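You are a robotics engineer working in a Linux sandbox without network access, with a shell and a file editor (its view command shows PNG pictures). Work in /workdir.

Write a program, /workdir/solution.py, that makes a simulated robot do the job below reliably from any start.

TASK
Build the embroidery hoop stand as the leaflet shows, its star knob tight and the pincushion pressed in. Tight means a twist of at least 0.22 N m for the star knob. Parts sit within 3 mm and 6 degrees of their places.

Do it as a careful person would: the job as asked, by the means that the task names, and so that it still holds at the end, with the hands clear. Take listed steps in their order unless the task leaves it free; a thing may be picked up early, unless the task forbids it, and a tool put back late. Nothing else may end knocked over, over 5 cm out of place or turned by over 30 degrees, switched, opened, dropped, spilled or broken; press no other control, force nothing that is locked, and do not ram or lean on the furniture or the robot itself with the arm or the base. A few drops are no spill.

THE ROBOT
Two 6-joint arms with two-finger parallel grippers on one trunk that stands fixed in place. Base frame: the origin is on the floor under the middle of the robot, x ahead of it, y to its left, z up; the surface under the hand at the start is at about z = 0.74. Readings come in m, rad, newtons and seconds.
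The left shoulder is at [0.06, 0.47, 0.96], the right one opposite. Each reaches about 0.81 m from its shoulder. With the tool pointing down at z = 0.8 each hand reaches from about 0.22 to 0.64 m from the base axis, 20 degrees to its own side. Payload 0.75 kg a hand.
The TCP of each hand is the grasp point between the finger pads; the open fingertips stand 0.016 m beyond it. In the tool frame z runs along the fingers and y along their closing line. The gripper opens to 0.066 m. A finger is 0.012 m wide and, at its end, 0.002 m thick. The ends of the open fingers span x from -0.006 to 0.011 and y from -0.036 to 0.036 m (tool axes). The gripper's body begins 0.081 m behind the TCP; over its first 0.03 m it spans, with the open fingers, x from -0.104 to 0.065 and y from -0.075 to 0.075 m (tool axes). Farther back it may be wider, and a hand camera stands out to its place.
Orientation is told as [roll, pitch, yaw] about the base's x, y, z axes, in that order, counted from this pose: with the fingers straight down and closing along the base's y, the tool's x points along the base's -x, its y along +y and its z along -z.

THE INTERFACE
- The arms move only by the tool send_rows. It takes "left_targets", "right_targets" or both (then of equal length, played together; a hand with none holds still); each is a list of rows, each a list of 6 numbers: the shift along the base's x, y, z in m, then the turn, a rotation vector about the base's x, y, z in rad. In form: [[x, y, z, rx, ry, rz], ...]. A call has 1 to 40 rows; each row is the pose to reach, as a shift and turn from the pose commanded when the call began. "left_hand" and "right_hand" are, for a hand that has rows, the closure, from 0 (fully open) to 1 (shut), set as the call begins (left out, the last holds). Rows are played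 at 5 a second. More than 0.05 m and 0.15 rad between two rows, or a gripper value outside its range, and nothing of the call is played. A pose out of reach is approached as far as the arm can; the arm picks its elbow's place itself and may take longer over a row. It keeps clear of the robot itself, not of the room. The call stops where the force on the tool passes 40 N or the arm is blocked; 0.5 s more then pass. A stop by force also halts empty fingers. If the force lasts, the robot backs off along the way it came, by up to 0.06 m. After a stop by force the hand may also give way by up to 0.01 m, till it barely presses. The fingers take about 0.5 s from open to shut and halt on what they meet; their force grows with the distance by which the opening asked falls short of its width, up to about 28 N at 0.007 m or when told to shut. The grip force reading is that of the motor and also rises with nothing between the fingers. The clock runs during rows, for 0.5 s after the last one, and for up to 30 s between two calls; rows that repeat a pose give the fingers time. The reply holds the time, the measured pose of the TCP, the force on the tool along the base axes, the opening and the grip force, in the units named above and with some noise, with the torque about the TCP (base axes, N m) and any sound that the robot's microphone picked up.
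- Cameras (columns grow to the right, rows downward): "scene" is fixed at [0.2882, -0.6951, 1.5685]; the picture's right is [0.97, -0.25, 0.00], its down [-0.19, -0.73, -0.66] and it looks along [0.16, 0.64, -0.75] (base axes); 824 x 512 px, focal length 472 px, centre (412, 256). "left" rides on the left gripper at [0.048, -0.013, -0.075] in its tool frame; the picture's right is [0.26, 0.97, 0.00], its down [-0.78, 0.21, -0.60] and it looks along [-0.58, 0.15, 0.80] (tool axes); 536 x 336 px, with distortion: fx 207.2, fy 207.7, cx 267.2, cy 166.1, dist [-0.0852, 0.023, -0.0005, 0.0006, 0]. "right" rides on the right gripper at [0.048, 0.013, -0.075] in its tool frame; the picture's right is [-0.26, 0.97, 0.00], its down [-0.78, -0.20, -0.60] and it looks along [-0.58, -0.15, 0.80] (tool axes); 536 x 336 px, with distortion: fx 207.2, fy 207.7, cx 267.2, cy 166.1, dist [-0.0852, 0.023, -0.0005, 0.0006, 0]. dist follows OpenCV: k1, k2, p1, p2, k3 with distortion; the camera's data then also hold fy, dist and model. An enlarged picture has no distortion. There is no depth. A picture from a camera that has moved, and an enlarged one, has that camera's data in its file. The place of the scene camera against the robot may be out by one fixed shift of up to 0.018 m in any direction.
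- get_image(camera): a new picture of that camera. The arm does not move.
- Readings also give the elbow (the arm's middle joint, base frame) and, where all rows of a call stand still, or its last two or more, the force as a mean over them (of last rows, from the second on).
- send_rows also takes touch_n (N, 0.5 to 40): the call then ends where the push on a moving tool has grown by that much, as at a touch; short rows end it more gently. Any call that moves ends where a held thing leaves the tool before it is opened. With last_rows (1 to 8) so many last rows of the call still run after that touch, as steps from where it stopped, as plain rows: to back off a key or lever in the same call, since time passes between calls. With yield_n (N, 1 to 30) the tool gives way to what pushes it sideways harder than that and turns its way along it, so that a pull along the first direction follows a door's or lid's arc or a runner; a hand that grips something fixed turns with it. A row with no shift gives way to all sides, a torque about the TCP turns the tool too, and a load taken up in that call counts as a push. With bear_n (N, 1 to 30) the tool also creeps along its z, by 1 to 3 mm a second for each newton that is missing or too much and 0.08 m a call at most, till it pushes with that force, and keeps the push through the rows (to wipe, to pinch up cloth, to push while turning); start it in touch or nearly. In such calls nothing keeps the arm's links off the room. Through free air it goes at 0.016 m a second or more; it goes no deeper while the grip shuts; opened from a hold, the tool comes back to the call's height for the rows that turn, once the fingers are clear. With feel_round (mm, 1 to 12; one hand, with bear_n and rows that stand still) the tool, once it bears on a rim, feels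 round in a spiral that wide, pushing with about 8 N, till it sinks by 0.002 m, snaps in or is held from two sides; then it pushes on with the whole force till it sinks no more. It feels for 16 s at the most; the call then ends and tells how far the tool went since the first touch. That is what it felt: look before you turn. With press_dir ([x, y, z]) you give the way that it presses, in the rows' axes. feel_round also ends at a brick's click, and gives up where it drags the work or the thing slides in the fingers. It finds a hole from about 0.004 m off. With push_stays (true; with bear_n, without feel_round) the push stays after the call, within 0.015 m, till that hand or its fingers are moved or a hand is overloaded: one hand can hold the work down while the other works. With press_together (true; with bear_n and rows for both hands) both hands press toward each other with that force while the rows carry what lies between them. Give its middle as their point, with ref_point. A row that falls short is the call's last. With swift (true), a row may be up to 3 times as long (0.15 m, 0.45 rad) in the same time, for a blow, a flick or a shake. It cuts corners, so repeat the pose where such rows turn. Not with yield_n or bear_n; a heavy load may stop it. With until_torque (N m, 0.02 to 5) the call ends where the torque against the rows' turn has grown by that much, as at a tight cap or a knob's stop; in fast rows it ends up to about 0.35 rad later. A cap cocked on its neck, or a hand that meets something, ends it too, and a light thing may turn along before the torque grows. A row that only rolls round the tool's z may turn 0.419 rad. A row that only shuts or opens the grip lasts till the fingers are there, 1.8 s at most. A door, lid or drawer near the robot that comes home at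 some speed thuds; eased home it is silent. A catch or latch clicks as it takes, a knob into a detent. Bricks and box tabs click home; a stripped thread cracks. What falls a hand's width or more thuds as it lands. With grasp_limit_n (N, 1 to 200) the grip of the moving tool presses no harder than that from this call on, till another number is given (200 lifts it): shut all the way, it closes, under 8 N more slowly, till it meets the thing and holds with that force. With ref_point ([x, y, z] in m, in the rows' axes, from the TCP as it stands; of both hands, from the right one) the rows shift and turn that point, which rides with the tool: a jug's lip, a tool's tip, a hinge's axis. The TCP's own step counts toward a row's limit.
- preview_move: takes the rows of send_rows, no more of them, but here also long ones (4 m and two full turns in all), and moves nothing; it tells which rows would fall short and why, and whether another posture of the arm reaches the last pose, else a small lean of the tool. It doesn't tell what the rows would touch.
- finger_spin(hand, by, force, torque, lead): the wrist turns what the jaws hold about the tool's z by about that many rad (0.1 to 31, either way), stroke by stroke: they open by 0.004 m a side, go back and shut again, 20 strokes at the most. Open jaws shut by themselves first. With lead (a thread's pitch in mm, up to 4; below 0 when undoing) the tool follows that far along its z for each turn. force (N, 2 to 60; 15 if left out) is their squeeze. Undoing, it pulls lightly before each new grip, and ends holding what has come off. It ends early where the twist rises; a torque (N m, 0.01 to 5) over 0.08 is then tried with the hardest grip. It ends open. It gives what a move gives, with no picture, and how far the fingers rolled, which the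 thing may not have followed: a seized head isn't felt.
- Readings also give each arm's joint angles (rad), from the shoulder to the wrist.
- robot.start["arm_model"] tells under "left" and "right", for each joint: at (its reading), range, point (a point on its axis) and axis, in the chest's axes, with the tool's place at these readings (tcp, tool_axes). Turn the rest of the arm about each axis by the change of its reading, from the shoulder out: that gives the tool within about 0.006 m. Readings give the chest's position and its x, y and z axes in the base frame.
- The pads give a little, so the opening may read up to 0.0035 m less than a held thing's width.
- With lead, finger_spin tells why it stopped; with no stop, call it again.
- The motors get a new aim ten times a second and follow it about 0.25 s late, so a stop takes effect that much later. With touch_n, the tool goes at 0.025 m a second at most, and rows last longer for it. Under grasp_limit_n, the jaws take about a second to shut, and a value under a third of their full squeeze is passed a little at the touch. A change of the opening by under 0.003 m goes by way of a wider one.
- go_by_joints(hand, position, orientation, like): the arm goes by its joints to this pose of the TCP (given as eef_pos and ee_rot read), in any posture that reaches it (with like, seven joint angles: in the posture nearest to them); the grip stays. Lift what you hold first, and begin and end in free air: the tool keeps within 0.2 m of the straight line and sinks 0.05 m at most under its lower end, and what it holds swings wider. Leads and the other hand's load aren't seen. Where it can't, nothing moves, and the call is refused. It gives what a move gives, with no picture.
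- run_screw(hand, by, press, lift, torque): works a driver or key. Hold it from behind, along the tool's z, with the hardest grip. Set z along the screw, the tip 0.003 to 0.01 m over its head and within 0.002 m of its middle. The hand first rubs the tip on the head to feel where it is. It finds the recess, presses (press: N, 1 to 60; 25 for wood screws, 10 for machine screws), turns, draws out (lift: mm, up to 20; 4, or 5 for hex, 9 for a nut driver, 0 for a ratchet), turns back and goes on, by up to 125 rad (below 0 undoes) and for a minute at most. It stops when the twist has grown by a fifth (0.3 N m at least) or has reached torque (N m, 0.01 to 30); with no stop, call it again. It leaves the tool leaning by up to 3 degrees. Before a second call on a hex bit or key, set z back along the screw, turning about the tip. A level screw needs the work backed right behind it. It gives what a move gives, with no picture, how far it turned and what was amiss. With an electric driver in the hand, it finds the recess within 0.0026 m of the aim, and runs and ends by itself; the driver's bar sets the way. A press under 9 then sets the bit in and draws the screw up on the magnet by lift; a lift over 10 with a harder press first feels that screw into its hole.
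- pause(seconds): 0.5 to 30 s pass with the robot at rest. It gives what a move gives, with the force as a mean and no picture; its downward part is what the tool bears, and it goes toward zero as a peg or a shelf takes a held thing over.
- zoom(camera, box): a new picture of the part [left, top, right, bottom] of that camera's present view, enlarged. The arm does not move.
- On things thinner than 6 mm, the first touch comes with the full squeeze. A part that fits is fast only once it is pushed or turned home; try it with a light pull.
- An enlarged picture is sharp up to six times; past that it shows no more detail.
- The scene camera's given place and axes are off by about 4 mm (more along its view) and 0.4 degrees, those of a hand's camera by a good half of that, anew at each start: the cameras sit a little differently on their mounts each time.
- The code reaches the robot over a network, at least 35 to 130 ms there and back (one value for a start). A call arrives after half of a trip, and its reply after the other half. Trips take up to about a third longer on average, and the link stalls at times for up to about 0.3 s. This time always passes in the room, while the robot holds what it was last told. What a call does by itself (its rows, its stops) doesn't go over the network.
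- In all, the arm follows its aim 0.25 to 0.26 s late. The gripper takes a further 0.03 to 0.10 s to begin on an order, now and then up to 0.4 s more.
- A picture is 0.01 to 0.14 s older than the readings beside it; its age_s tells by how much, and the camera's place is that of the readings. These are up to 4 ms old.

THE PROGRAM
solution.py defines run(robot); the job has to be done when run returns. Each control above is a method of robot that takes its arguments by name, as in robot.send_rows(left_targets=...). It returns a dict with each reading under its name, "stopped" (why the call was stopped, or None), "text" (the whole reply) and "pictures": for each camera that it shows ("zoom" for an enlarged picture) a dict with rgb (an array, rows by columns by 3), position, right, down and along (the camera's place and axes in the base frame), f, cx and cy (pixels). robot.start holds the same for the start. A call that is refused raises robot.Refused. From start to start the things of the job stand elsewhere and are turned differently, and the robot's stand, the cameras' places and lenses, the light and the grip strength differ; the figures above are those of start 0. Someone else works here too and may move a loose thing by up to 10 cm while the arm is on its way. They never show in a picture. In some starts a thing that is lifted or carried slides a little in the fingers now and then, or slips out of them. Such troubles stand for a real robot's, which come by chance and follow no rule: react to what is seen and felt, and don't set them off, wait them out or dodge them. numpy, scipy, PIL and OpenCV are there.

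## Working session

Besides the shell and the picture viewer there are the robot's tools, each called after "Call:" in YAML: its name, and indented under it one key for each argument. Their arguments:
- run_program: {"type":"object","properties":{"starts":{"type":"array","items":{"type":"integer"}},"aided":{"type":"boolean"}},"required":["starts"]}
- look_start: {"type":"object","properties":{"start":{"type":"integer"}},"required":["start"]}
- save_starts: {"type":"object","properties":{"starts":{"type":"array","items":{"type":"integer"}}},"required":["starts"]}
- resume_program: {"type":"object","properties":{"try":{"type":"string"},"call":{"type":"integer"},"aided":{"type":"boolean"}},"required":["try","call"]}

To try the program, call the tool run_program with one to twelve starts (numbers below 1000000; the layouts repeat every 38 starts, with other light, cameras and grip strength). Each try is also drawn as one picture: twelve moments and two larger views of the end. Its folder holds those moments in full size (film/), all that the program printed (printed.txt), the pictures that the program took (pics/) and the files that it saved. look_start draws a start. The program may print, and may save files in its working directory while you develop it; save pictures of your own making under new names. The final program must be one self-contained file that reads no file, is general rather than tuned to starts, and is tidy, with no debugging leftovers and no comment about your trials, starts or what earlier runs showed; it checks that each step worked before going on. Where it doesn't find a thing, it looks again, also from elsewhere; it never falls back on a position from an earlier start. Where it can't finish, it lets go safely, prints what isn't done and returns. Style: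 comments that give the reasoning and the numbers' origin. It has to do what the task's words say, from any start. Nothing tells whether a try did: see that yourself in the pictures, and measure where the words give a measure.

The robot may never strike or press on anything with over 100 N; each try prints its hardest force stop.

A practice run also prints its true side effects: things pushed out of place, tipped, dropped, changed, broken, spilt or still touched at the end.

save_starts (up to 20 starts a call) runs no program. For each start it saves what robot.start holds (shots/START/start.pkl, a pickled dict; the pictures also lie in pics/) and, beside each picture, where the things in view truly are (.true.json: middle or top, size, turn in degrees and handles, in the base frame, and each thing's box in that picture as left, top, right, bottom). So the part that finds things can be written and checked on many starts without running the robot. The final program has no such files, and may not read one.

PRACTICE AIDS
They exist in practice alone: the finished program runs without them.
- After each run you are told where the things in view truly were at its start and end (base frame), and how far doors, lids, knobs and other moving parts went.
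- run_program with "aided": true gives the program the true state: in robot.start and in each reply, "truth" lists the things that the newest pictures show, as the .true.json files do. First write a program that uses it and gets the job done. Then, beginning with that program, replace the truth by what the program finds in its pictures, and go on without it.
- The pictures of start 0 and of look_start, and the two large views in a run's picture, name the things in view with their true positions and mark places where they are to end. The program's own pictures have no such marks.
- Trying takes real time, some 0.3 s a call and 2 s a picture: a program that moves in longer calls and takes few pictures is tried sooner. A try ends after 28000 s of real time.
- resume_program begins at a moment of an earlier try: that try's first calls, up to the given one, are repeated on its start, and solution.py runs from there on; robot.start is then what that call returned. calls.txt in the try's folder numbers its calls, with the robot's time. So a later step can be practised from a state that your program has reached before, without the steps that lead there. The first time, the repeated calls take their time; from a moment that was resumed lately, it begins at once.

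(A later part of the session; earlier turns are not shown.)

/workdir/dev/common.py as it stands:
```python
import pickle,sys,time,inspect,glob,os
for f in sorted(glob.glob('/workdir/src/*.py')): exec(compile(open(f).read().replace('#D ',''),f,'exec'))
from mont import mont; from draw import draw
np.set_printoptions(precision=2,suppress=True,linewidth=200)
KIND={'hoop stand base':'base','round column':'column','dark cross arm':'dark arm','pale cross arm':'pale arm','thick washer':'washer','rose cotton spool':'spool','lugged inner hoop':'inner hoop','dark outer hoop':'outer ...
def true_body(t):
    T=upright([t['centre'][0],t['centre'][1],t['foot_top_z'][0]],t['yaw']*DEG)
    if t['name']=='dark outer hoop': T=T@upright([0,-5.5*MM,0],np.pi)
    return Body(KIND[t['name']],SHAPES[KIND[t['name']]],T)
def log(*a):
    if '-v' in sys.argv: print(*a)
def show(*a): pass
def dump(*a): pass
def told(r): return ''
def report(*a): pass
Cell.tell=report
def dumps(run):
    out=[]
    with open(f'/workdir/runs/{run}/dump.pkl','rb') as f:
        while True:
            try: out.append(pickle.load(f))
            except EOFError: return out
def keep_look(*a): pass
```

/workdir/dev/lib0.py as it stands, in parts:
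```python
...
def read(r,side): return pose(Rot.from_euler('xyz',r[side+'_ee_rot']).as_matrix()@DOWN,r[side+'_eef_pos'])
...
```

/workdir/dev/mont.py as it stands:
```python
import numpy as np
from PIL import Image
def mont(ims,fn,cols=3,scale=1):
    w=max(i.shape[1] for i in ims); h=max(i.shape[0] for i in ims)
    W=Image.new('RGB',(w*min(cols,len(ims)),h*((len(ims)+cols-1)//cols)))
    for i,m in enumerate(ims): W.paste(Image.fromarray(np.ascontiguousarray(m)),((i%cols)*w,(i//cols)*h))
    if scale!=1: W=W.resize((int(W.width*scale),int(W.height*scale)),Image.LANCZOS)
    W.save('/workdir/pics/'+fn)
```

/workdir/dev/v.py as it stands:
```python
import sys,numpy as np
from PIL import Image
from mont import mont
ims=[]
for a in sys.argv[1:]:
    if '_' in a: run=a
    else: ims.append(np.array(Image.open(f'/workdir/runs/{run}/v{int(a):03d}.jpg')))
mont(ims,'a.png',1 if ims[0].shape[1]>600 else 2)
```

```bash
cd /workdir; cat src/d_vision.py
```

```text
# ---------------------------------------------------------------- fitting shapes to pictures

FAINT = 0.02  # grain and noise have slopes of about 0.01 a pixel, real edges of 0.03 and more


def camera_pose(picture):
    axes = np.column_stack([picture["right"], picture["down"], picture["along"]])
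    u, _, vt = np.linalg.svd(axes)
    return pose(u @ vt, picture["position"])


def sample(image, uv):
    """Bilinear values at (rows, columns, 2) places; pixel centres lie at half numbers."""
    uv = (uv - 0.5).astype(np.float32)
    return cv2.remap(image, uv[..., 0], uv[..., 1], cv2.INTER_LINEAR, borderMode=cv2.BORDER_CONSTANT)


class View:
    """An enlarged (so undistorted) picture and the camera body that took it."""

    # Log brightness and two log colour ratios. The ratios count more, as shadows
    # and wood grain hardly change them.
    CHANNELS = np.array([[1 / 3, 1 / 3, 1 / 3], [1.3, -1.3, 0], [0, 1.0, -1.0]], np.float32)

    def __init__(self, picture, camera):
        self.rgb, self.camera = picture["rgb"], camera
        self.f, self.c = picture["f"], np.array([picture["cx"], picture["cy"]])
        self.size = np.array(self.rgb.shape[1::-1])
        self.image = cv2.transform(np.log(self.rgb.astype(np.float32) + 30), self.CHANNELS)
        self.covered = np.zeros(self.rgb.shape[:2], np.uint8)  # where the robot is in the way
        self._fields = []

    @functools.lru_cache(12)
    def slopes(self, level):
        """The picture's gradient across and down, at 1 / 2**level of its size."""
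        w, h = self.size >> level
        image = cv2.resize(self.image[:h << level, :w << level], (w, h), interpolation=cv2.INTER_AREA)
        image = cv2.GaussianBlur(image, (0, 0), 0.6 if level else 0.9)
        return [cv2.Sobel(image, -1, dx, 1 - dx, scale=1 / 8) for dx in (1, 0)]

    def field(self, level):
        """Edge directions (as doubled angles), smeared over about 2**level pixels."""
        if not self._fields:
            gx, gy = self.slopes(0)
            power = (gx * gx + gy * gy).sum(2, keepdims=True)
            doubled = np.dstack([(gx * gx - gy * gy).sum(2), 2 * (gx * gy).sum(2)])
            self._fields.append(doubled * power / (power ** 2 + FAINT ** 4))
            self._fields[0][self.covered > 0] = 0
        while len(self._fields) <= level:
            w, h = self.size >> len(self._fields)
            blurred = cv2.GaussianBlur(self._fields[-1], (0, 0), 1.4)[:2 * h, :2 * w]
            self._fields.append(1.6 * cv2.resize(blurred, (w, h), interpolation=cv2.INTER_AREA))
        return self._fields[level]

    def agreement(self, uv, normal, blur):
        """How well edges with these normals agree with the picture within blur pixels of uv."""
        level = int(np.clip(np.log2(blur) + 0.5, 0, 5))
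        found = sample(self.field(level), uv / 2 ** level)
        nx, ny = normal[..., 0], normal[..., 1]
        return np.clip(found[..., 0] * (nx * nx - ny * ny) + found[..., 1] * 2 * nx * ny, -0.3, 1)

    @property
    def eye(self):
        return self.camera.T[:3, 3]

    def project(self, P):
        Q = carry(inverse(self.camera.T), P)
        depth = np.maximum(Q[..., 2], 1 * MM)
        return self.c + self.f * Q[..., :2] / depth[..., None], depth

    def holds(self, uv):
        inside = np.clip(uv, 3, self.size - 3)
        return (uv == inside).all(-1) & (self.covered[inside[..., 1].astype(int), inside[..., 0].astype(int)] == 0)

    def cover(self, points):
        """Disregard the part of the picture that the points span."""
        uv, depth = self.project(points)
        uv = uv[depth > 5 * MM].clip(-1e4, 1e4).astype(np.int32)
        if len(uv) > 2:
            outline = cv2.convexHull(uv)
            cv2.fillConvexPoly(self.covered, outline, 1)
            cv2.polylines(self.covered, [outline], True, 1, 14)


def hidden_from(eye, P, blockers):
    hidden = np.zeros(len(P), bool)
    sights = unit(P - eye)
    for body in blockers:
        back = inverse(body.T)
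        to_body = body.centre - eye
        near = to_body @ to_body - (sights @ to_body) ** 2 < (body.shape.radius + body.margin) ** 2
        live = np.flatnonzero(near & ~hidden)
        if len(live):
            hidden[live] = body.shape.hides(carry(back, P[live]), carry(back, eye), body.margin)
    return hidden


class Trace:
    """The visible edge points of one body in one view, and the edges found near them."""

    def __init__(self, view, body, blockers):
        self.view, self.body = view, body
        T = body.T
        eye = carry(inverse(T), view.eye)
        edges = body.shape.edges(eye)
        edges = edges[view.holds(view.project(carry(T, edges[:, :3]))[0])]
        starts = edges[:, :3] + 0.2 * MM * edges[:, 6:9]
        blockers = [b for b in blockers if b is not body and b is not view.camera.parent]
        self.edges = edges[~body.shape.hides(starts, eye) & ~hidden_from(view.eye, carry(T, starts), blockers)]
        self.locate()

    def locate(self):
        view, T = self.view, self.body.T
        self.uv, depth = view.project(carry(T, self.edges[:, :3]))
        along = view.project(carry(T, self.edges[:, :3] + 0.1 * MM * self.edges[:, 3:6]))[0] - self.uv
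        self.normal = unit(along)[:, ::-1] * [1, -1]
        self.scale = view.f / depth
        # Points closer together than 6 px tell nothing new, and inner creases
        # are fainter and less sharply placed than outlines.
        spacing = length(along) * self.body.shape.spacing / (0.1 * MM)
        self.share = np.minimum(spacing / 6, 1) * np.where(self.edges[:, 9] > 0, 1, 0.4)

    def look(self, reach):
        """Find the edges in the picture within reach (m) across each point."""
        view = self.view
        self.locate()
        self.reach = np.maximum(reach * self.scale, 2.5)
        level = int(np.clip(np.log2(np.median(self.reach) / 5), 0, 3))
        n = min(int(self.reach.max()) >> level, 16) + 2
        steps = np.arange(-n, n + 1)
        places = self.uv[:, None] / 2 ** level + steps[:, None] * self.normal[:, None]
        gx, gy = (sample(g, places) for g in view.slopes(level))
        nx, ny = self.normal.T[..., None, None]
        slope = length(gx * nx + gy * ny)
        before, here, after = slope[:, :-2], slope[:, 1:-1], slope[:, 2:]
        clear = np.maximum(here - 1.2 * length(gx * ny - gy * nx)[:, 1:-1], 0)
        peak = (here > before) & (here >= after)
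        # Sharpening leaves faint echoes beside a strong edge.
        floor = np.maximum(FAINT, 0.35 * clear.max(1, keepdims=True))
        self.strength = peak * clear ** 2 / (clear ** 2 + floor ** 2)
        fine = 0.5 * (after - before) / np.maximum(2 * here - before - after, 1e-9)
        self.offset = (steps[1:-1] + np.clip(fine, -0.5, 0.5)) * 2 ** level

    def match(self, tightness):
        """Points in the room, their distance (px) from the likeliest edge, and its credit."""
        P = carry(self.body.T, self.edges[:, :3])
        moved = ((self.view.project(P)[0] - self.uv) * self.normal).sum(1)
        gap = self.offset - moved[:, None]
        width = np.maximum(self.reach * tightness, 1 + self.body.shape.rough * self.scale)[:, None]
        credit = self.strength * np.exp(-0.5 * (gap / width) ** 2)
        best = np.arange(len(P)), credit.argmax(1)
        return P, gap[best], credit[best]

    def pull(self, P):
        """How a shift of each point in the room moves it across its edge (px per m)."""
        C = self.view.camera.T
        Q = carry(inverse(C), P)
        inward = -(self.normal * Q[:, :2]).sum(1) / Q[:, 2]
        return (np.c_[self.normal, inward] * (self.view.f / Q[:, 2:])) @ C[:3, :3].T


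def spread(shift, tilt, yaw=None, height=None):
    """Standard deviations (mm, degrees) of a pose as a twist."""
    return np.r_[np.array([shift, shift, shift if height is None else height]) * MM,
                 np.array([tilt, tilt, tilt if yaw is None else yaw]) * DEG]


def lying(shift, yaw):
    """The spread of something that can only slide on what it lies on."""
    return spread(shift, 0.03, yaw, 0.05)


class Fit:
    """Moves the free bodies until the seen bodies' edges lie on those in the pictures.

    free maps each body that may move (a part, a hand, a camera) to the spread of
    its pose, in its parent's axes; reaches are the search widths (mm), coarse to
    fine. Afterwards support() tells how well each body was borne out.
    """

    def __init__(self, views, seen, free, blockers=(), reaches=(5, 2.5, 1.2, 0.6), priors=None):
        self.free = free
        self.priors = {body: body.local for body in free} | (priors or {})
        self.slot = {body: list(range(6 * i, 6 * i + 6)) for i, body in enumerate(free)}
        for i, reach in enumerate(reaches):
            if i == 0 or i == len(reaches) - 2:
                traces = [Trace(view, body, blockers) for view in views for body in seen]
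                self.traces = [trace for trace in traces if len(trace.edges) > 3]
            for trace in self.traces:
                trace.look(reach * MM)
            for tightness in (0.7, 0.45, 0.3) if free else ():
                self._step(tightness)

    def _step(self, tightness):
        stiffness = 1 / np.concatenate(list(self.free.values())) ** 2
        self.information = np.diag(stiffness)
        drive = stiffness * np.concatenate([twist_between(b.local, self.priors[b]) for b in self.free])
        for trace in self.traces:
            P, gap, credit = trace.match(tightness)
            pull = trace.pull(P)
            columns, J = [], [np.zeros((len(P), 0))]
            seen, seeing = trace.body.chain(), trace.view.camera.chain()
            for body in self.free:
                sign = (body in seen) - (body in seeing)
                if sign:
                    axes = sign * (body.parent.T[:3, :3] if body.parent else np.eye(3))
                    columns += self.slot[body]
                    J += [pull @ axes, np.cross(P - body.T[:3, 3], pull) @ axes]
            J = np.hstack(J)
            # An edge is good to 0.4 px and a model to 0.1 mm, and neighbours err alike,
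            # so about six points count as one measurement.
            variance = 6 * (0.4 ** 2 + (0.1 * MM * trace.scale) ** 2 + (0.15 * trace.reach * tightness) ** 2)
            weight = trace.share * credit / variance
            self.information[np.ix_(columns, columns)] += J.T @ (J * weight[:, None])
            drive[columns] += J.T @ (gap * weight)
        step = np.linalg.solve(self.information, drive)
        for body in self.free:
            body.local = nudged(body.local, step[self.slot[body]])

    def support(self, *bodies, view=None):
        """(share of the bodies' visible edges that was found, how many points are visible)."""
        found = total = 0.0
        for trace in self.traces:
            if trace.body in bodies and view in (None, trace.view):
                found += trace.share @ trace.match(0.6)[2]
                total += trace.share.sum()
        return found / max(total, 1.0), total

    def covariance(self, body):
        return np.linalg.inv(self.information)[np.ix_(self.slot[body], self.slot[body])]


def search(views, seen, body, sigma, blockers=(), blurs=(3, 3, 1.5, 1.5, 0.8)):
    """Move one body to where the seen edges agree best with the pictures.

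    Fit only finds the nearest agreement; this tries poses all over the spread
    sigma and breeds the best of them, looking ever more sharply (blurs, mm).
    """
    axes = body.parent.T[:3, :3] if body.parent else np.eye(3)
    groups = []
    for view, other in itertools.product(views, seen):
        sign = (body in other.chain()) - (body in view.camera.chain())
        trace = Trace(view, other, blockers) if sign else None
        if trace and len(trace.edges) > 3:
            every = len(trace.edges) // 120 + 1
            P = carry(other.T, trace.edges[::every, :3])
            motions = [np.broadcast_to(a, P.shape) for a in axes.T] + [np.cross(a, P - body.T[:3, 3]) for a in axes.T]
            uv = trace.uv[::every]
            J = np.array([(view.project(P + sign * 1e-5 * m)[0] - uv).ravel() * 1e5 for m in motions])
            groups.append((view, uv, J, trace.normal[::every], trace.share[::every] * every, np.median(trace.scale)))
    if not groups:
        return
    total = sum(group[4].sum() for group in groups)
    rng = np.random.default_rng(0)
    tries = rng.normal(size=(2500, 6)) * rng.uniform(0, 1.3, (2500, 1))
    for blur in blurs:
        merit = sum(view.agreement(uv + (tries * sigma @ J).reshape(len(tries), -1, 2), normal, blur * MM * scale)
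                    @ share for view, uv, J, normal, share, scale in groups) / total
        best = tries[np.argsort(0.003 * (tries ** 2).sum(1) - merit)[:40]]
        a, b, c = rng.integers(len(best), size=(3, 800))
        size = rng.uniform(0, 0.6, (800, 1))
        tries = np.vstack([best, best[a] + size * (best[b] - best[c] + 0.15 * blur * rng.normal(size=(800, 6)))])
    body.local = nudged(body.local, best[0] * sigma)
```

```bash
cd /workdir/dev; python v.py 039_start73 76 039_start75 55 039_start68 55; ls -la ../pics/a.png
```

```text
-rw-r--r-- 1 agent agent 1149836 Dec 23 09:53 ../pics/a.png
```

View /workdir/pics/a.png

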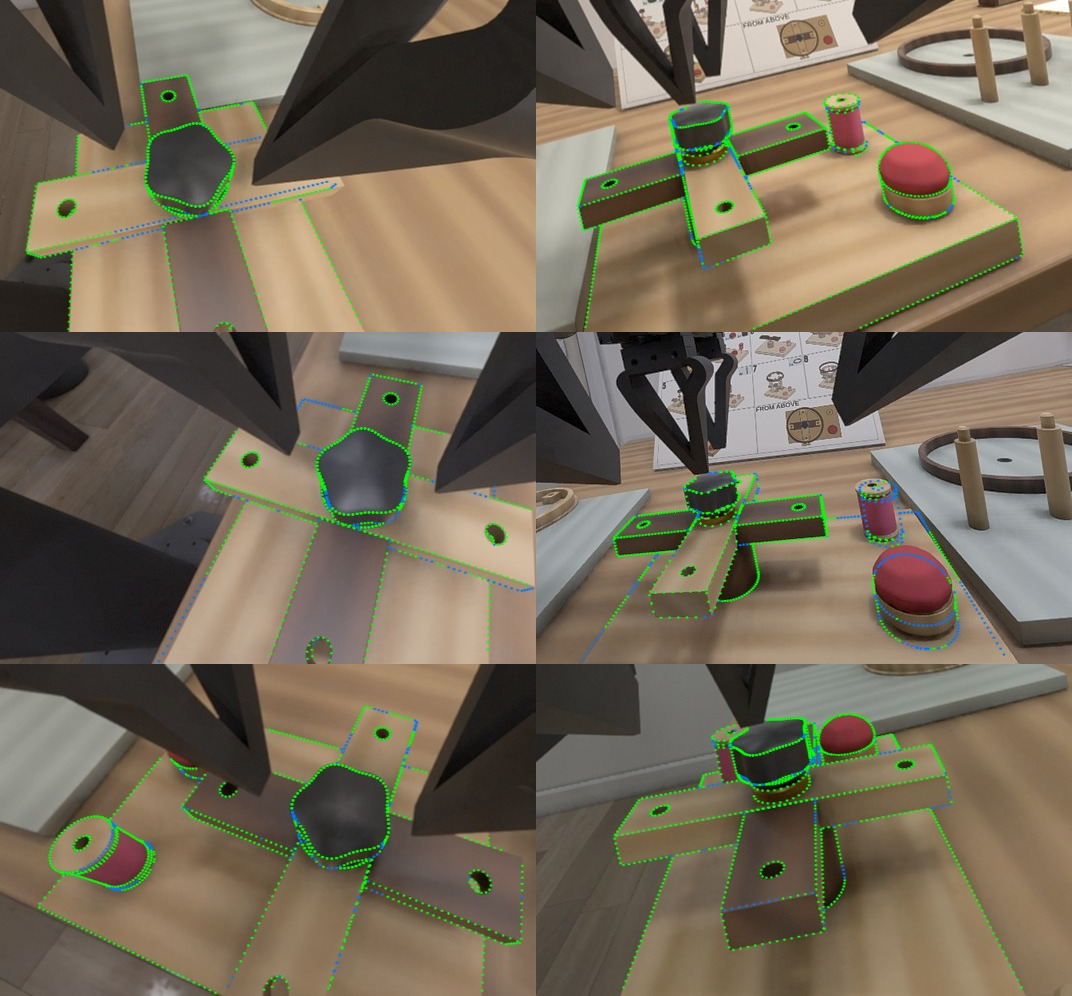

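```bash
cd /workdir/dev; cat > ky2.py <<'E'
from common import *
import re
for run in sys.argv[1:]:
    txt=open(f'/workdir/runs/{run}/log.txt').read()
    t0=max(float(m) for m in re.findall(r'twist q6.* t ([0-9.]+)',txt))
    ev=[(float(m.group(2)),m.group(1)[:90]) for m in re.finditer(r'^(== .*) call \d+ t ([0-9.]+)',txt,re.M) if float(m.group(2))>t0]
    last=None
    for d in dumps(run):
        if d[0]!='truth' or d[2]<t0: continue
        y={KIND.get(n):y for n,p,y,k in d[3]}
        cur=tuple(y.get(k) for k in ('base','dark arm','pale arm','knob'))
        if None not in cur and cur!=last: ev.append((d[2],'      '+str(cur))); last=cur
    print('---',run)
    for t,e in sorted(ev): print('%.0f'%t,e)
E
python ky2.py 039_start69 039_start75 039_start73 039_start70
```

```text
--- 039_start69
788       (-54.0, -57.0, -148.0, 160.0)
788 == square [-2.47 -3.82] 0.9115385605419493 right tilt 10
823       (-50.0, -52.0, -143.0, 164.0)
823 == square [-1.72 -2.33] 1.0208139463745378 right tilt 10
844       (-49.0, -49.0, -140.0, 167.0)
844 == carry leg cost 0.5 right tilt 20 from [ 0.37 -0.2   0.74] to [0.4  0.05 0.8 ] gates
844 == square [-0.68 -0.84] 1.0391357437762723 right tilt 10
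884 == carry leg cost 0.2 right tilt 10 from [ 0.37 -0.26  0.74] to [0.32 0.06 0.8 ] gates
918       (-49.0, -48.0, -139.0, 167.0)
929       (-49.0, -50.0, -139.0, 167.0)
929 == carry leg cost 0.1 right tilt 0 from [ 0.37 -0.32  0.74] to [ 0.39 -0.04  0.8 ] gates
958       (-49.0, -51.0, -139.0, 167.0)
964 == carry leg cost 0.0 right tilt 0 from [ 0.37 -0.38  0.74] to [ 0.31 -0.03  0.8 ] gates
1001 == carry inner hoop cost 0.2 left tilt 0 from [0.56 0.34 0.76] to [0.35 0.01 0.88] gates
1048 == carry outer hoop cost 0.4 right tilt 0 from [ 0.49 -0.29  0.76] to [0.35 0.01 0.89] gat
1098 == clamp -0.3
--- 039_start75
922       (-93.0, 87.0, 175.0, 51.0)
922 == carry leg cost 3.2 left tilt 45 from [ 0.49 -0.09  0.74] to [0.45 0.17 0.8 ] gates
922 == square [ 1.67 -0.02] 0.8170704084530098 left tilt 10
964       (-93.0, 86.0, 175.0, 51.0)
970 == carry leg cost 2.6 right tilt 45 from [ 0.49 -0.27  0.74] to [0.5 0.1 0.8] gates
1015       (-93.0, 85.0, 175.0, 51.0)
1020 == carry leg cost 1.1 right tilt 30 from [ 0.49 -0.15  0.74] to [0.38 0.11 0.8 ] gates
1056 == carry leg cost 1.0 right tilt 20 from [ 0.49 -0.21  0.74] to [0.44 0.05 0.8 ] gates
1094 == carry inner hoop cost 0.2 left tilt 0 from [0.64 0.46 0.76] to [0.44 0.11 0.89] gates
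1135 == carry outer hoop cost 6.0 right tilt 0 from [ 0.6  -0.18  0.76] to [ 0.48 -0.16  0.76] 
1180 == carry outer hoop cost 1.7 right tilt 30 from [ 0.48 -0.16  0.76] to [0.44 0.11 0.89] ga
1244 == clamp -0.4
--- 039_start73
1548       (-90.0, 90.0, 178.0, 78.0)
1548 == carry leg cost 1.0 right tilt 30 from [ 0.45 -0.26  0.74] to [0.39 0.07 0.8 ] gates
1548 == square [0.22 0.17] 0.8362607030298983 left tilt 10
1591       (-90.0, 90.0, 179.0, 78.0)
1597 == carry leg cost 0.5 right tilt 20 from [ 0.45 -0.32  0.74] to [0.45 0.01 0.8 ] gates
1634       (-90.0, 90.0, 178.0, 78.0)
1634 == carry leg cost 0.1 right tilt 10 from [ 0.45 -0.44  0.74] to [0.33 0.01 0.8 ] gates
1672 == carry leg cost 0.0 right tilt 0 from [ 0.45 -0.38  0.74] to [ 0.39 -0.05  0.8 ] gates
1708       (-90.0, 89.0, 178.0, 78.0)
1714 == carry inner hoop cost 0.2 left tilt 0 from [0.61 0.26 0.76] to [0.39 0.01 0.89] gates
1755 == carry outer hoop cost 0.7 right tilt 10 from [ 0.56 -0.35  0.76] to [0.39 0.01 0.89] ga
1810 == clamp -0.1
--- 039_start70
844       (-18.0, -20.0, -112.0, -139.0)
844 == square [-2.68 -3.84] 0.8746097331117197 right tilt 10
883       (-14.0, -15.0, -106.0, -134.0)
883 == square [-1.57 -2.69] 0.8388050392717055 left tilt 10
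915       (-10.0, -11.0, -102.0, -130.0)
915 == carry leg cost 1.0 right tilt 30 from [ 0.43 -0.33  0.74] to [0.4  0.08 0.8 ] gates
915 == square [-0.53 -0.98] 0.9070112475094732 left tilt 10
960 == carry leg cost 0.5 right tilt 20 from [ 0.43 -0.27  0.74] to [0.44 0.01 0.8 ] gates
990       (-10.0, -12.0, -102.0, -130.0)
996       (-10.0, -13.0, -102.0, -130.0)
996 == carry leg cost 0.1 right tilt 10 from [ 0.42 -0.21  0.74] to [0.33 0.03 0.8 ] gates
1032       (-10.0, -12.0, -102.0, -130.0)
1039       (-10.0, -11.0, -102.0, -130.0)
1039 == carry leg cost 0.0 right tilt 0 from [ 0.42 -0.15  0.74] to [ 0.37 -0.04  0.8 ] gates
1097 == carry inner hoop cost 0.2 left tilt 0 from [0.57 0.35 0.76] to [0.39 0.02 0.88] gates
1148 == carry outer hoop cost 0.4 right tilt 0 from [ 0.54 -0.24  0.76] to [0.38 0.02 0.89] gat
1212 == clamp -0.0
```

```bash
cd /workdir; grep -a -n -m1 '== carry' runs/039_start73/log.txt | cut -c1-100; head -c 9000 runs/039_start73/log.txt | cut -c1-170 | head -90; ls runs/039_start73 | grep -c look; cat runs/039_start73/printed.txt | cut -c1-200 | head
```

```text
473:== carry pincushion cost 0.1 right tilt 0 from [ 0.39 -0.05  0.74] to [ 0.48 -0.16  0.75] gates 
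09:11:02
   TOLD left joints allow a turn about the tool's z of: [2.967, -2.967]
   TOLD right joints allow a turn about the tool's z of: [2.967, -2.967]
mount [-2.48  0.49  9.78  0.03 -0.04 -0.01] [  0.81 414.66]
mount [ 0.27  2.12 -1.17 -0.05 -0.    0.08] [  0.83 323.07]
      guess board 0.209 0.74 276 paint 0.54 [ 505.58 -351.69  739.76] tilt 1
      guess board 0.187 0.70 456 paint 0.51 [520.82 213.35 738.07] tilt 0
      guess board 0.183 0.25 450 paint 0.56 [551.52 189.55 732.49] tilt 1
      guess board 0.147 0.74 276 paint 0.55 [ 505.59 -351.77  739.72] tilt 1
      guess board 0.142 0.51 443 paint 0.45 [516.14 226.66 749.59] tilt 2
      guess board 0.814 0.74 276 paint 0.54 [ 505.57 -351.65  739.79] tilt 1
      guess board 0.000 0.33 253 paint 0.42 [ 471.25 -348.37  765.03] tilt 1
      guess board 0.000 0.74 276 paint 0.53 [ 505.55 -351.57  739.85] tilt 1
      guess board 0.000 0.42 262 paint 0.44 [ 540.38 -335.53  731.85] tilt 1
      guess board 0.000 0.74 276 paint 0.53 [ 505.55 -351.54  739.87] tilt 1
      guess board 0.000 0.74 276 paint 0.54 [ 505.57 -351.65  739.79] tilt 1
      guess board 0.000 0.72 276 paint 0.55 [ 509.21 -360.02  734.17] tilt 1
      guess board 0.000 0.33 251 paint 0.37 [ 473.32 -364.54  753.21] tilt 1
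      guess board 0.000 0.74 276 paint 0.55 [ 505.59 -351.74  739.74] tilt 1
      guess board 0.000 0.39 263 paint 0.46 [ 536.37 -384.51  737.75] tilt 0
      guess board 0.186 0.70 456 paint 0.51 [520.82 213.35 738.07] tilt 0
      guess board 0.184 0.24 451 paint 0.56 [551.58 189.07 732.01] tilt 2
      guess board 0.163 0.65 277 paint 0.10 [ 496.16 -329.72  754.39] tilt 1
      guess board 0.142 0.54 448 paint 0.42 [520.13 219.32 739.84] tilt 3
      guess board 0.134 0.30 441 paint 0.43 [525.87 220.61 740.23] tilt 1
      guess board 0.777 0.70 456 paint 0.51 [520.8  213.4  738.14] tilt 0
      guess board 0.000 0.38 451 paint 0.39 [563.43 182.49 717.53] tilt 1
      guess board 0.000 0.70 456 paint 0.51 [520.8  213.39 738.14] tilt 0
      guess board 0.000 0.48 480 paint 0.40 [487.76 190.71 751.59] tilt 0
      guess board 0.000 0.70 456 paint 0.51 [520.82 213.35 738.07] tilt 0
      guess board 0.000 0.70 456 paint 0.51 [520.8  213.4  738.14] tilt 0
      guess board 0.000 0.70 456 paint 0.51 [520.81 213.37 738.1 ] tilt 0
      guess board 0.000 0.34 405 paint 0.42 [564.92 223.59 716.59] tilt 1
      guess board 0.000 0.70 456 paint 0.51 [520.79 213.41 738.17] tilt 0
      guess board 0.000 0.44 437 paint 0.43 [486.75 220.68 757.07] tilt 1
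      guess base 0.098 0.83 291 paint 0.46 [516.29 -77.83 778.52] tilt 1
      guess base 0.088 0.62 293 paint 0.51 [516.26 -78.01 778.36] tilt 0
      guess base 0.067 0.83 291 paint 0.46 [516.27 -77.79 778.56] tilt 1
      guess base 0.066 0.26 807 paint 0.30 [418.82 313.85 803.97] tilt 1
      guess base 0.065 0.27 290 paint 0.46 [ 465.72 -118.71  799.01] tilt 1
      guess base 0.064 0.21 296 paint 0.41 [ 553.28 -124.76  778.32] tilt 1
slabs board 0.81 [ 506. -352.  732.] board 0.78 [521. 213. 730.] base 0.88 [516. -78. 732.]
   orient left 0.75 127 [ 14.17 -12.37   5.57  -2.34   0.24   2.28] [18.87 21.24 21.6   2.57  3.9   2.94]
   orient left 0.70 134 [-3.7   3.92 -2.89  0.05 -0.23  0.02] [7.91 5.11 4.02 1.45 1.38 0.47]
   orient left 0.73 121 [ 3.64  3.99 -5.57  0.61  0.33  0.54] [4.61 6.11 4.59 0.79 0.7  0.72]
   orient left 0.72 83 [ 0.07  3.78  2.03 -0.35  0.02 -0.37] [1.8  2.27 2.27 0.51 0.49 0.4 ]
   orient left 0.68 134 [ 0.68  1.5   1.46 -0.53  0.09  0.11] [1.98 2.23 2.34 0.52 0.59 0.39]
   orient left 0.65 171 [ 1.45  3.3  -0.77 -0.3  -0.28 -0.02] [1.65 1.92 1.54 0.47 0.44 0.38]
   orient left 0.65 156 [ 1.37 -5.12 -3.47 -0.74  0.09 -0.12] [2.2  2.84 1.97 0.6  0.52 0.37]
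   orient left 0.62 142 [ 1.67  0.39 -3.3  -0.3   0.07 -0.14] [1.9  1.53 1.73 0.42 0.44 0.37]
   orient left 0.65 171 [ 0.75  3.59 -1.16 -0.12 -0.16 -0.01] [1.59 1.84 1.43 0.43 0.42 0.37]
   orient left 0.62 142 [ 1.94  0.15 -2.64 -0.27  0.04 -0.12] [1.77 1.53 1.7  0.41 0.42 0.36]
calibrated left {0: 8} rms [1.05 1.52 1.69 0.24 0.31 0.14]
   orient right 0.81 144 [10.57 -5.97  0.37  1.39 -0.44 -3.18] [18.87 21.28 21.68  2.57  3.9   2.94]
   orient right 0.81 184 [-3.9  -0.33  1.63  0.98  0.86 -0.1 ] [7.61 5.1  3.82 1.44 1.37 0.46]
   orient right 0.66 126 [ 1.99 -3.48 -1.76 -0.09  0.22  0.21] [4.47 6.   4.52 0.75 0.68 0.69]
   orient right 0.75 142 [-2.69  0.47  3.11  0.42 -0.11  0.05] [1.87 2.43 2.04 0.51 0.49 0.41]
   orient right 0.71 182 [ 1.26 -2.04  1.54  0.29  0.44  0.01] [1.9  2.17 2.11 0.5  0.58 0.39]
   orient right 0.69 238 [-0.9   0.76  0.66 -0.43  0.04  0.02] [1.57 1.82 1.44 0.45 0.43 0.37]
   orient right 0.71 210 [ 1.3  -3.43 -0.71  0.45  0.12  0.09] [1.89 2.37 1.64 0.5  0.45 0.36]
   orient right 0.61 173 [ 0.5   1.62 -0.77  0.02  0.09  0.01] [1.62 1.45 1.51 0.4  0.41 0.36]
   orient right 0.61 173 [ 0.5   1.62 -0.77  0.02  0.09  0.01] [1.62 1.45 1.51 0.4  0.41 0.36]
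calibrated right {0: 8} rms [0.86 0.6  0.64 0.17 0.14 0.07]
      guess outer hoop 0.242 0.76 734 paint 0.45 [ 564.54 -357.94  762.59] tilt 0
      guess outer hoop 0.215 0.76 733 paint 0.45 [ 564.55 -357.94  762.58] tilt 0
      guess outer hoop 0.204 0.76 734 paint 0.45 [ 564.55 -357.94  762.59] tilt 0
      guess outer hoop 0.000 0.76 738 paint 0.45 [ 564.54 -357.94  762.59] tilt 0
      guess inner hoop 0.209 0.72 1342 paint 0.50 [611.32 259.52 764.32] tilt 0
      guess inner hoop 0.115 0.72 1356 paint 0.48 [611.32 259.53 764.3 ] tilt 0
      guess inner hoop 0.101 0.72 1331 paint 0.48 [611.32 259.52 764.31] tilt 0
      guess inner hoop 0.000 0.72 1331 paint 0.48 [611.32 259.52 764.31] tilt 0
      guess pincushion 0.219 0.69 208 paint 0.74 [394.02 -51.03 762.93] tilt 1
      guess pincushion 0.054 0.70 209 paint 0.74 [394.1  -50.95 762.97] tilt 0
      guess pincushion 0.000 0.70 205 paint 0.75 [394.12 -51.01 762.86] tilt 1
      guess pincushion 0.000 0.46 286 paint 0.00 [393.85 -51.11 765.61] tilt 163
      guess pincushion 0.000 0.49 285 paint 0.00 [394.12 -50.78 765.73] tilt 168
      guess spool 0.134 0.67 183 paint 0.38 [ 490.06 -515.82  759.96] tilt 1
      guess spool 0.028 0.36 183 paint 0.41 [ 489.51 -511.08  756.47] tilt 60
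      guess spool 0.000 0.68 184 paint 0.38 [ 490.06 -515.84  759.95] tilt 1
      guess dark arm 0.154 0.71 416 paint 0.45 [450.7  145.35 762.43] tilt 0
      guess dark arm 0.107 0.71 423 paint 0.45 [450.69 145.37 762.48] tilt 0
      guess dark arm 0.078 0.34 515 paint 0.37 [448.8  119.18 762.94] tilt 2
      guess dark arm 0.000 0.72 492 paint 0.45 [450.69 145.5  762.69] tilt 0
      guess dark arm 0.000 0.67 406 paint 0.44 [450.84 145.08 762.12] tilt 180
      guess dark arm 0.000 0.67 406 paint 0.44 [450.81 145.1  762.14] tilt 180
      guess knob 0.228 0.73 244 paint 0.56 [ 331.73 -185.25  752.32] tilt 1
      guess knob 0.205 0.72 255 paint 0.54 [ 330.76 -185.08  752.31] tilt 1
      guess knob 0.138 0.73 244 paint 0.56 [ 331.12 -184.58  752.33] tilt 1
      guess knob 0.076 0.72 255 paint 0.57 [ 331.54 -184.71  752.3 ] tilt 1
      guess knob 0.058 0.73 244 paint 0.57 [ 331.62 -184.68  752.35] tilt 1
18
Trouble at the step 'washer': the jaws shut to 0 mm on the washer.
The knob withstands 0.38 N m.
```

```bash
cd /workdir; cat src/h_find.py
```

```text
# ---------------------------------------------------------------- finding things

AREA = grid(np.linspace(0.22, 0.76, 12), np.linspace(-0.6, 0.6, 25), [TABLE_Z + 0.02])  # what the hands can reach
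# The kit, the easiest to find first.
KIT = ["board", "board", "base", "outer hoop", "inner hoop", "pincushion", "spool", "dark arm", "knob", "column",
       "leg", "leg", "leg", "leg", "pale arm", "washer"]
# Views of the work area for each hand: x, y towards its own side, bearing towards the
# middle, tilt, distance. They work every joint, so that the arm's errors can be told apart.
SURVEY = [(0.39, 0.27, -25, -30, 0.32), (0.49, 0.06, -85, -15, 0.28), (0.36, 0.12, -15, 15, 0.30),
          (0.32, 0.17, 10, 10, 0.31), (0.31, 0.21, 45, 15, 0.34), (0.52, 0.04, 40, 20, 0.33),
          (0.45, 0.42, 100, 0, 0.31), (0.48, 0.48, 100, 5, 0.30)]
# A guess's merit: chance agreement mostly stays under the first, a thing in plain view gets over the last.
DOUBTFUL, LIKELY, SURE = 0.42, 0.53, 0.64


class Finder(Cell):
    """Finds the kit on the table, and finds things again that have moved."""

    def __init__(self, robot):
        super().__init__(robot)
        self.casts, self.brink, self.holes = {}, None, []

    def tiles(self, points):
        """The points in enlarged pictures from the fixed camera, at about 1.6 pixels a millimetre."""
        for hand in self.hands:
            self.unblock_scene(hand, points)
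        lens = self.robot.start["pictures"]["scene"]
        whole = self.keep(View(lens, self.scene))
        uv, depth = whole.project(points)
        uv, views = uv[whole.holds(uv)], []
        span = whole.size / np.clip(1600 * np.median(depth) / lens["f"], 1, 6)
        corners = grid(*[np.linspace(0, room, 30) for room in whole.size - span])
        framed = ((uv > corners[:, None] + 4) & (uv < corners[:, None] + span - 4)).all(2)
        while framed.sum(1).max() > 3:
            best = framed.sum(1).argmax()
            framed, box = framed[:, ~framed[best]], [int(v) for v in (*corners[best], *(corners[best] + span))]
            views.append(self.keep(View(self.robot.zoom(camera="scene", box=box)["pictures"]["zoom"], self.scene)))
        return views

    def overview(self):
        """The work area from the fixed camera. An arm may hide some of it however it folds, so fold it two ways."""
        views = self.tiles(AREA)
        unseen = AREA[~np.any([view.holds(view.project(AREA)[0]) for view in views] + [AREA[:, 0] < 0.3], 0)]
        return views + self.tiles(unseen) if len(unseen) > 6 else views

    def sighting(self, hand, T):
        self.travel(hand, T, **hand.jaws(OPEN))
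        return self.snap(hand.camera), hand.q

    def survey(self, hand):
        """Views of the work area by one hand, each with the joints' readings."""
        side = np.sign(hand.shoulder[1])
        tools = [hand.viewing(np.array([x, side * y, TABLE_Z]), -side * bearing * DEG, tilt * DEG, distance)
                 for x, y, bearing, tilt, distance in SURVEY]
        sightings = [self.sighting(hand, tool) for tool in tools]
        self.retire(hand)
        self.seat_camera(hand, [view for view, _ in sightings])
        for view, q in sightings:
            hand.stand_at(q)
            self.keep(view)
        hand.note(hand.reply)
        return sightings

    def seat_camera(self, hand, views):
        """Find how the hand's camera sits on its mount, from the fingertips in its pictures."""
        search(views[:3], hand.tips, hand.camera, spread(2.5, 0.2), hand.pieces, (2, 1, 0.5))
        fit = Fit(views, hand.tips, {hand.camera: spread(2.5, 0.1)}, hand.pieces, (1.5, 0.8, 0.5), {hand.camera: hand.told_mount})
        #D log('mount', twist_between(hand.told_mount, hand.camera.local) / spread(1, 1), np.array(fit.support(*hand.tips)))

    def orient(self, hand, view, q, least=0.45, surprise=6.0):
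        """Find where a kept picture was taken from by the known things in it, and learn the arm's errors from that."""
        marks, stance, doubt = self.standing(), view.camera.parent, hand.uncertainty(q)
        stance.local = expected = hand.truly(q, hand.errors)
        search([view], marks, stance, doubt, marks, (12, 6, 6, 3, 3, 1.5))
        fit = Fit([view], marks, {stance: 3 * doubt}, marks)
        share, visible = fit.support(*marks)
        #D log('   orient', hand.name, '%.2f %d' % (share, visible), twist_between(expected, stance.T) / spread(1, 1), doubt / spread(1, 1))
        good = share > least and visible > 40 and (np.abs(twist_between(expected, stance.T)) < surprise * doubt).all()
        if good:
            hand.learn(q, stance.T, fit.covariance(stance))
        return good

    def calibrate(self, hand, sightings):
        """Learn an arm's errors from its survey. Gives the views that agree on them."""

        def agreeing(first):
            """Clear matches are taken first; what they teach narrows the search in the other pictures."""
            hand.errors, hand.doubt, views = np.zeros(22), np.eye(22), []
            for least in (0.65, 0.45):
                views += [view for view, q in sightings[first:] + sightings[:first]
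                          if view not in views and self.orient(hand, view, q, least, 3.2)]
            return views

        counts = {}
        for first in (0, 3, 6, 1, 4):  # one false match early on misleads the rest: then begin elsewhere
            views = agreeing(first)
            counts[first] = len(views)
            if len(views) >= len(sightings) - 1:
                break
        else:
            views = agreeing(max(counts, key=counts.get))
        #D log('calibrated', hand.name, counts, 'rms', np.sqrt(np.mean([(twist_between(hand.truly(q, hand.errors), v.camera.parent.T) / spread(1, 1)) ** 2 for v, q in sightings if v in views], 0)))
        hand.note(hand.reply)
        return views

    def freedom(self, body, shift=3):
        """The spread of a loose thing's pose: one that lies flat can only slide."""
        yaw = shift * MM / body.shape.radius / DEG
        return lying(shift, yaw) if tilt_of(body.T) < 0.5 * DEG else spread(shift, yaw)

    def settle(self, body):
        """Lay a thing that is within 2.5 mm of lying flat exactly on what is under it, or into its hole."""
        x, y, z = body.T[:3, 3]
        tenon = TENONS.get(body.name, 0) * MM
        floor = TABLE_Z + max([0] + [SLABS[slab.name] * MM - tenon for slab in self.standing(body)
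                                     if slab.name in SLABS and slab.distance([(x, y, TABLE_Z + 8 * MM)])[0] < 0])
        if body.name in SLABS or max(abs(z - floor) - tenon / 4, tilt_of(body.T) * body.shape.radius) < 2.5 * MM:
            body.local = upright((x, y, floor), yaw_of(body.T))

    def examine(self, body, views, evidence, sigma=None):
        """Fit a guess to the eight best views. Gives its merit, from its edges and its paint."""
        worth = [view.holds(view.project(body.points)[0]).mean() * view.f / length(view.eye - body.centre)
                 for view in views]
        views = [views[i] for i in np.argsort(worth)[-8:] if worth[i] > 0]
        doubt = spread(2.5, 2.5 * MM / body.shape.radius / DEG) if sigma is None else sigma
        seen = [body] + [Body(part.name, part.shape, inverse(self.astray[0].T) @ part.T, body) for part in self.astray[1:]]
        blockers = self.things + seen
        search(views, seen, body, self.freedom(body) if sigma is None else sigma, blockers, (4, 2.5, 1.5, 0.8))
        if body.name in ("inner hoop", "outer hoop", "knob"):
            Fit(views, seen, {body: doubt}, blockers, (2.5, 1.5))
            evidence.spin(body)
        share, visible = Fit(views, seen, {body: doubt}, blockers, (2.5, 1.5, 1, 0.6)).support(*seen)
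        paint = evidence.painted(body.shape, body.T[:3, :3], body.T[:3, 3])[0]
        #D log('      guess', body.name, '%.3f %.2f %d paint %.2f' % (getattr(body, 'merit', 0), share, visible, paint), body.centre / MM, 'tilt %.0f' % (tilt_of(body.T) / DEG))
        return self.has_room(body) * (share * visible / (visible + 14) * min(paint / 0.2, 1) + 0.2 * paint)

    def has_room(self, body):
        """Whether a guess lies outside the known things, and short of the leaflet with its look-alikes."""
        core = carry(body.T, body.shape.sketch[2][0, :32])
        if body.name in SLABS:  # its height may not be known yet
            return all(length((body.centre - other.centre)[:2]) > 0.14 for other in self.standing() if other.name in SLABS)
        return all((other.distance(core) < -1.5 * MM).mean() < 0.2 for other in self.standing() if other.name not in SLABS) \
            and all(easel.distance(core).max() > -10 * MM for easel in self.no_go)

    def homes(self, name):
        """The poses that are made for the named thing."""
        return [board.T @ pose(at=np.array([k * x, k * y, SLABS["board"] - TENONS[name]]) * MM)
                for board in self.all("board") for k in (1, -1) for x, y in HOMES.get(name, ())]

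    def recognise(self, name, views, evidence, sigma=None):
        """The named thing at the best of the evidence's guesses, if the pictures bear it out."""
        guesses = evidence.guesses(name, 6 if name in (*SLABS, "knob") else 3)
        if name not in SLABS:  # the cells tell a small thing's place better than its lean
            at = guesses[0].centre * [1, 1, 0]
            at[2] = evidence.floor[evidence.index(at) // evidence.size[2]]
            guesses.append(Body(name, SHAPES[name], pose(swing(guesses[0].T[:3, 2], EZ) @ guesses[0].T[:3, :3], at)))
        if STEEPEST.get(name) == 180:  # and which way up it is least of all
            flip = pose(turn(EX * np.pi), 2 * SHAPES[name].sketch[2][0, :32].mean(0) * EZ)
            guesses += [Body(name, body.shape, body.T @ flip) for body in guesses[:2]]
        guesses += [Body(name, SHAPES[name], T) for T in self.homes(name)
                    if evidence.painted(SHAPES[name], T[:3, :3], T[:3, 3])[0] > 0.15
                    and all(length(T[:3, 3] - body.T[:3, 3]) > 10 * MM for body in self.all(name))]
        guesses += [Body(name, body.shape, body.T) for body in self.astray[:1]]

        def merit(body):
            body.merit = self.examine(body, views, evidence, sigma)
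            return body.merit

        best = max(guesses, key=merit)
        if name == "board":  # slid along a side, or turned crosswise into a corner, it still fits with two sides
            best = max([best] + [Body(name, best.shape, best.T @ upright(at * MM, at[:2].all() * np.pi / 2))
                                 for at in grid([-26, 0, 26], [-26, 0, 26], [0])], key=merit)
        if name not in SLABS and (best.merit < SURE or self.astray):
            best = max([best] + evidence.guesses(name, 4, perched=True), key=merit)
        return best if best.merit > DOUBTFUL else None

    def adjust(self, views, reaches=(2.5, 1.2, 0.6)):
        """Fit all loose things and all cameras to each other."""
        things = self.standing()
        free = {view.camera.parent or view.camera: spread(3, 0.4) for view in views}
        free |= {body: self.freedom(body) for body in things if body.parent is None}
        return Fit(views, things, free, things, reaches)

    def find_slabs(self, views):
        """Look for the boards and the base in views from one place. Their known sizes also tell its true height."""
        eye, stance = views[0].eye, views[0].camera.chain()[-1]

        def lowered(body, height):
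            """Where the body would look the same if it lay at this height."""
            sight = body.T[:3, 3] - eye
            return upright((eye + sight * (height - eye[2]) / sight[2]) * [1, 1, 0] + TABLE_Z * EZ, yaw_of(body.T))

        evidence = Evidence(views, self.casts, AREA.min(0), AREA.max(0), cell=5 * MM)
        for name in KIT[:3]:
            body = self.recognise(name, views, evidence, spread(10, 0.5, 2))
            if body and body.merit > LIKELY:
                self.things.append(body)
                evidence.explain(Body(name, body.shape, lowered(body, TABLE_Z)))
        #D log('slabs', *['%s %.2f %s' % (b.name, b.merit, (b.T[:3, 3] / MM).round()) for b in self.things])
        if self.things:
            table = np.median([body.T[2, 3] for body in self.things])
            stance.local = shifted(stance.T, (TABLE_Z - table) * EZ)
            for body in self.things:
                body.local = lowered(body, table)
                search(views, [body], body, lying(4, 1), self.things, (4, 2.5, 1.5))
            self.adjust(views, (3, 1.5, 0.8))
        return bool(self.things)

    def gather(self, views, low, high, cell=3 * MM):
        """The evidence of the views for anything that is not yet known."""
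        short_of_easel = np.clip(self.no_go[0].points[:, 0].min() + 30 * MM, low[0] + 0.05, high[0])
        evidence = Evidence(views, self.casts, low, np.r_[short_of_easel, high[1:]], cell)
        for body in self.standing():
            evidence.explain(body)
        return evidence

    def find_parts(self, views):
        """Look for all that is not yet known for sure, and for the table's edge."""
        self.things = [body for body in self.things if body.merit > SURE]
        evidence = self.gather(views, AREA.min(0), AREA.max(0))
        self.brink = evidence.brink()
        for name in self.missing():
            body = self.recognise(name, views, evidence)
            if body:
                self.settle(body)
                self.things.append(body)
                evidence.explain(body)

    def missing(self):
        return [name for i, name in enumerate(KIT) if KIT[:i].count(name) >= len(self.all(name))]

    def fence(self):
        """Keep the hands off the leaflet's easel, which leans back by 36 degrees just beyond the boards."""
        foot = max(body.points[:, 0].max() for body in self.things if body.name in SLABS) / MM + 25
        corners = [(foot + x, y, z) for x, z in ((0, 0), (195, 270), (400, 0)) for y in (-600, 600)]
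        self.no_go = [Body("easel", Shape(50).hull(corners, "black").done(), pose(at=TABLE_Z * EZ))]

    def mark_leg_board(self):
        """The board in which the legs stand also has two pegs, on the same side."""
        feet = np.array([leg.T[:3, 3] for leg in self.all("leg")])
        homes = np.c_[HOMES["leg"], [SLABS["board"] - TENONS["leg"]] * 4] * MM

        def misfit(board, yaw):
            return np.median(length(carry(board.T @ upright(0, yaw), homes)[:, None] - feet).min(1))

        board, yaw = min(itertools.product(self.all("board"), (0, np.pi)), key=lambda guess: misfit(*guess))
        board.local = board.T @ upright(0, yaw)
        self.things += [Body("peg", SHAPES["peg"], pose(at=np.r_[at, 0] * MM), board) for at in PEGS]
        self.holes = [(board, home / MM) for home in homes]

    def take_stock(self):
        tiles = self.overview()
        surveys = {hand: self.survey(hand) for hand in self.hands}
        if not any(map(self.find_slabs, [tiles] + [[view] for hand in self.hands for view, _ in surveys[hand]])):
            raise Lost("the kit is nowhere to be seen")
        self.fence()

        def aligned():
            return tiles + [view for hand in self.hands for view in self.calibrate(hand, surveys[hand])]

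        # The things tell where the cameras were, and the cameras where the things are: go to and fro.
        views = aligned()
        self.adjust(views)
        for _ in range(2):
            self.find_parts(views)
            self.adjust(views)
            views = aligned()
        #D report(self, views)
        for body in list(self.things):
            self.settle(body)
            if body.merit < SURE or tilt_of(body.T) > 15 * DEG:
                self.things.remove(body)
                self.things.append(self.locate(body.name, body.centre))
        for name in self.missing():
            self.things.append(self.locate(name))
        self.fence()
        self.mark_leg_board()

    def look_round(self, centre, radius):
        """Views of a part of the table from several sides, by the empty hands and the fixed camera."""
        points = centre + grid([-radius, 0, radius], [-radius, 0, radius], [0])
        views, ways = [], [unit(self.scene.T[:3, 3] - centre)]
        for hand in sorted(self.hands, key=lambda hand: -length(hand.shoulder - centre)):
            tools = np.array([hand.viewing(centre, bearing * DEG, tilt * DEG, np.clip(2 * radius, 0.25, 0.33))
                              for bearing in range(0, 360, 20) for tilt in (-20, 0, 15, 30)])
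            cost = hand.strain(tools) + np.where(self.clearance(tools, gripper_skin(66), self.standing()) > 15 * MM, 0, np.inf)
            sides = unit((tools @ hand.camera.local)[:, :3, 3] - centre)
            nearer = length(hand.shoulder - centre) <= length(self.other(hand).shoulder - centre)
            for _ in range(5 - len(ways) if nearer or self.other(hand).held else 1):
                if hand.held is None and cost.min() < np.inf:
                    best = np.argmin(0.1 * cost + (sides @ np.array(ways).T).max(1))
                    ways.append(sides[best])
                    cost[sides @ sides[best] > 0.98] = np.inf
                    wide, q = self.sighting(hand, tools[best])
                    if self.orient(hand, self.keep(wide), q):
                        views.append(self.keep(self.snap(hand.camera, points)))
                        views[-1].camera = wide.camera
            self.unblock_scene(hand, points)
        return views + [self.keep(self.snap(self.scene, points))]

    def look_for(self, name, place, radius):
        """Look for a thing within the radius, on the table and on whatever stands there."""
        around = np.vstack([body.points for body in self.standing()])
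        top = around[length(around[:, :2] - place[:2]) < radius, 2].max(initial=TABLE_Z) + 0.02
        centre = np.r_[place[:2], np.clip(place[2], TABLE_Z + 0.02, top)]
        views = self.look_round(centre, radius)
        #D keep_look(self, name, views, centre, radius, top)
        evidence = self.gather(views, centre - radius, np.r_[centre[:2] + radius, top + 0.02], min(radius / 25, 3 * MM))
        body = self.recognise(name, views, evidence)
        #D log('  look_for', name, centre, radius, len(views), body and (body.centre / MM, body.merit, tilt_of(body.T) / DEG)); show(Fit(views, [body] * bool(body), {}, self.things, (0.6,)), views, '')
        return body

    def locate(self, name, near=None):
        """Look for a thing where it was, then round about (it may be moved by 0.1 m), then all over the table."""
        close, finds = SHAPES[name].radius + 30 * MM, []
        looks = [(place, 0.2) for place in grid([0.36, 0.6], [-0.13, -0.42, 0.15, 0.42], [TABLE_Z])]
        if near is not None:
            looks.sort(key=lambda look: length(look[0] - near))
            looks = [(near, close), (near * [1, 1, 0], close + 0.12)] + looks
        for place, radius in looks:
            body = self.look_for(name, place, radius)
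            if body and (radius > close or length(body.centre - place) > 25 * MM):
                body = self.look_for(name, body.centre, close)
            finds += [body] if body else []
            # A thing that shows poorly is only taken if the other looks turn up nothing better.
            if body and (body.merit > LIKELY or len(self.astray) > 3):  # nothing resembles a stand half built
                break
        if not finds:
            raise Lost(f"the {name} is nowhere to be seen")
        body = max(finds, key=lambda find: find.merit)
        self.settle(body)
        return body

    def find_again(self, body):
        self.astray, before = self.family(body), body.centre
        self.things = [other for other in self.things if other not in self.astray]
        try:
            found = self.locate(body.name, before)
        finally:
            self.things, self.astray = self.things + self.astray, []
        carrier, body.parent, body.local = body.parent, None, found.T
        if length(body.centre - before) < 4 * MM:  # it was there all along, and only shows poorly
            body.plain *= 0.85
            body.attach(carrier)
```

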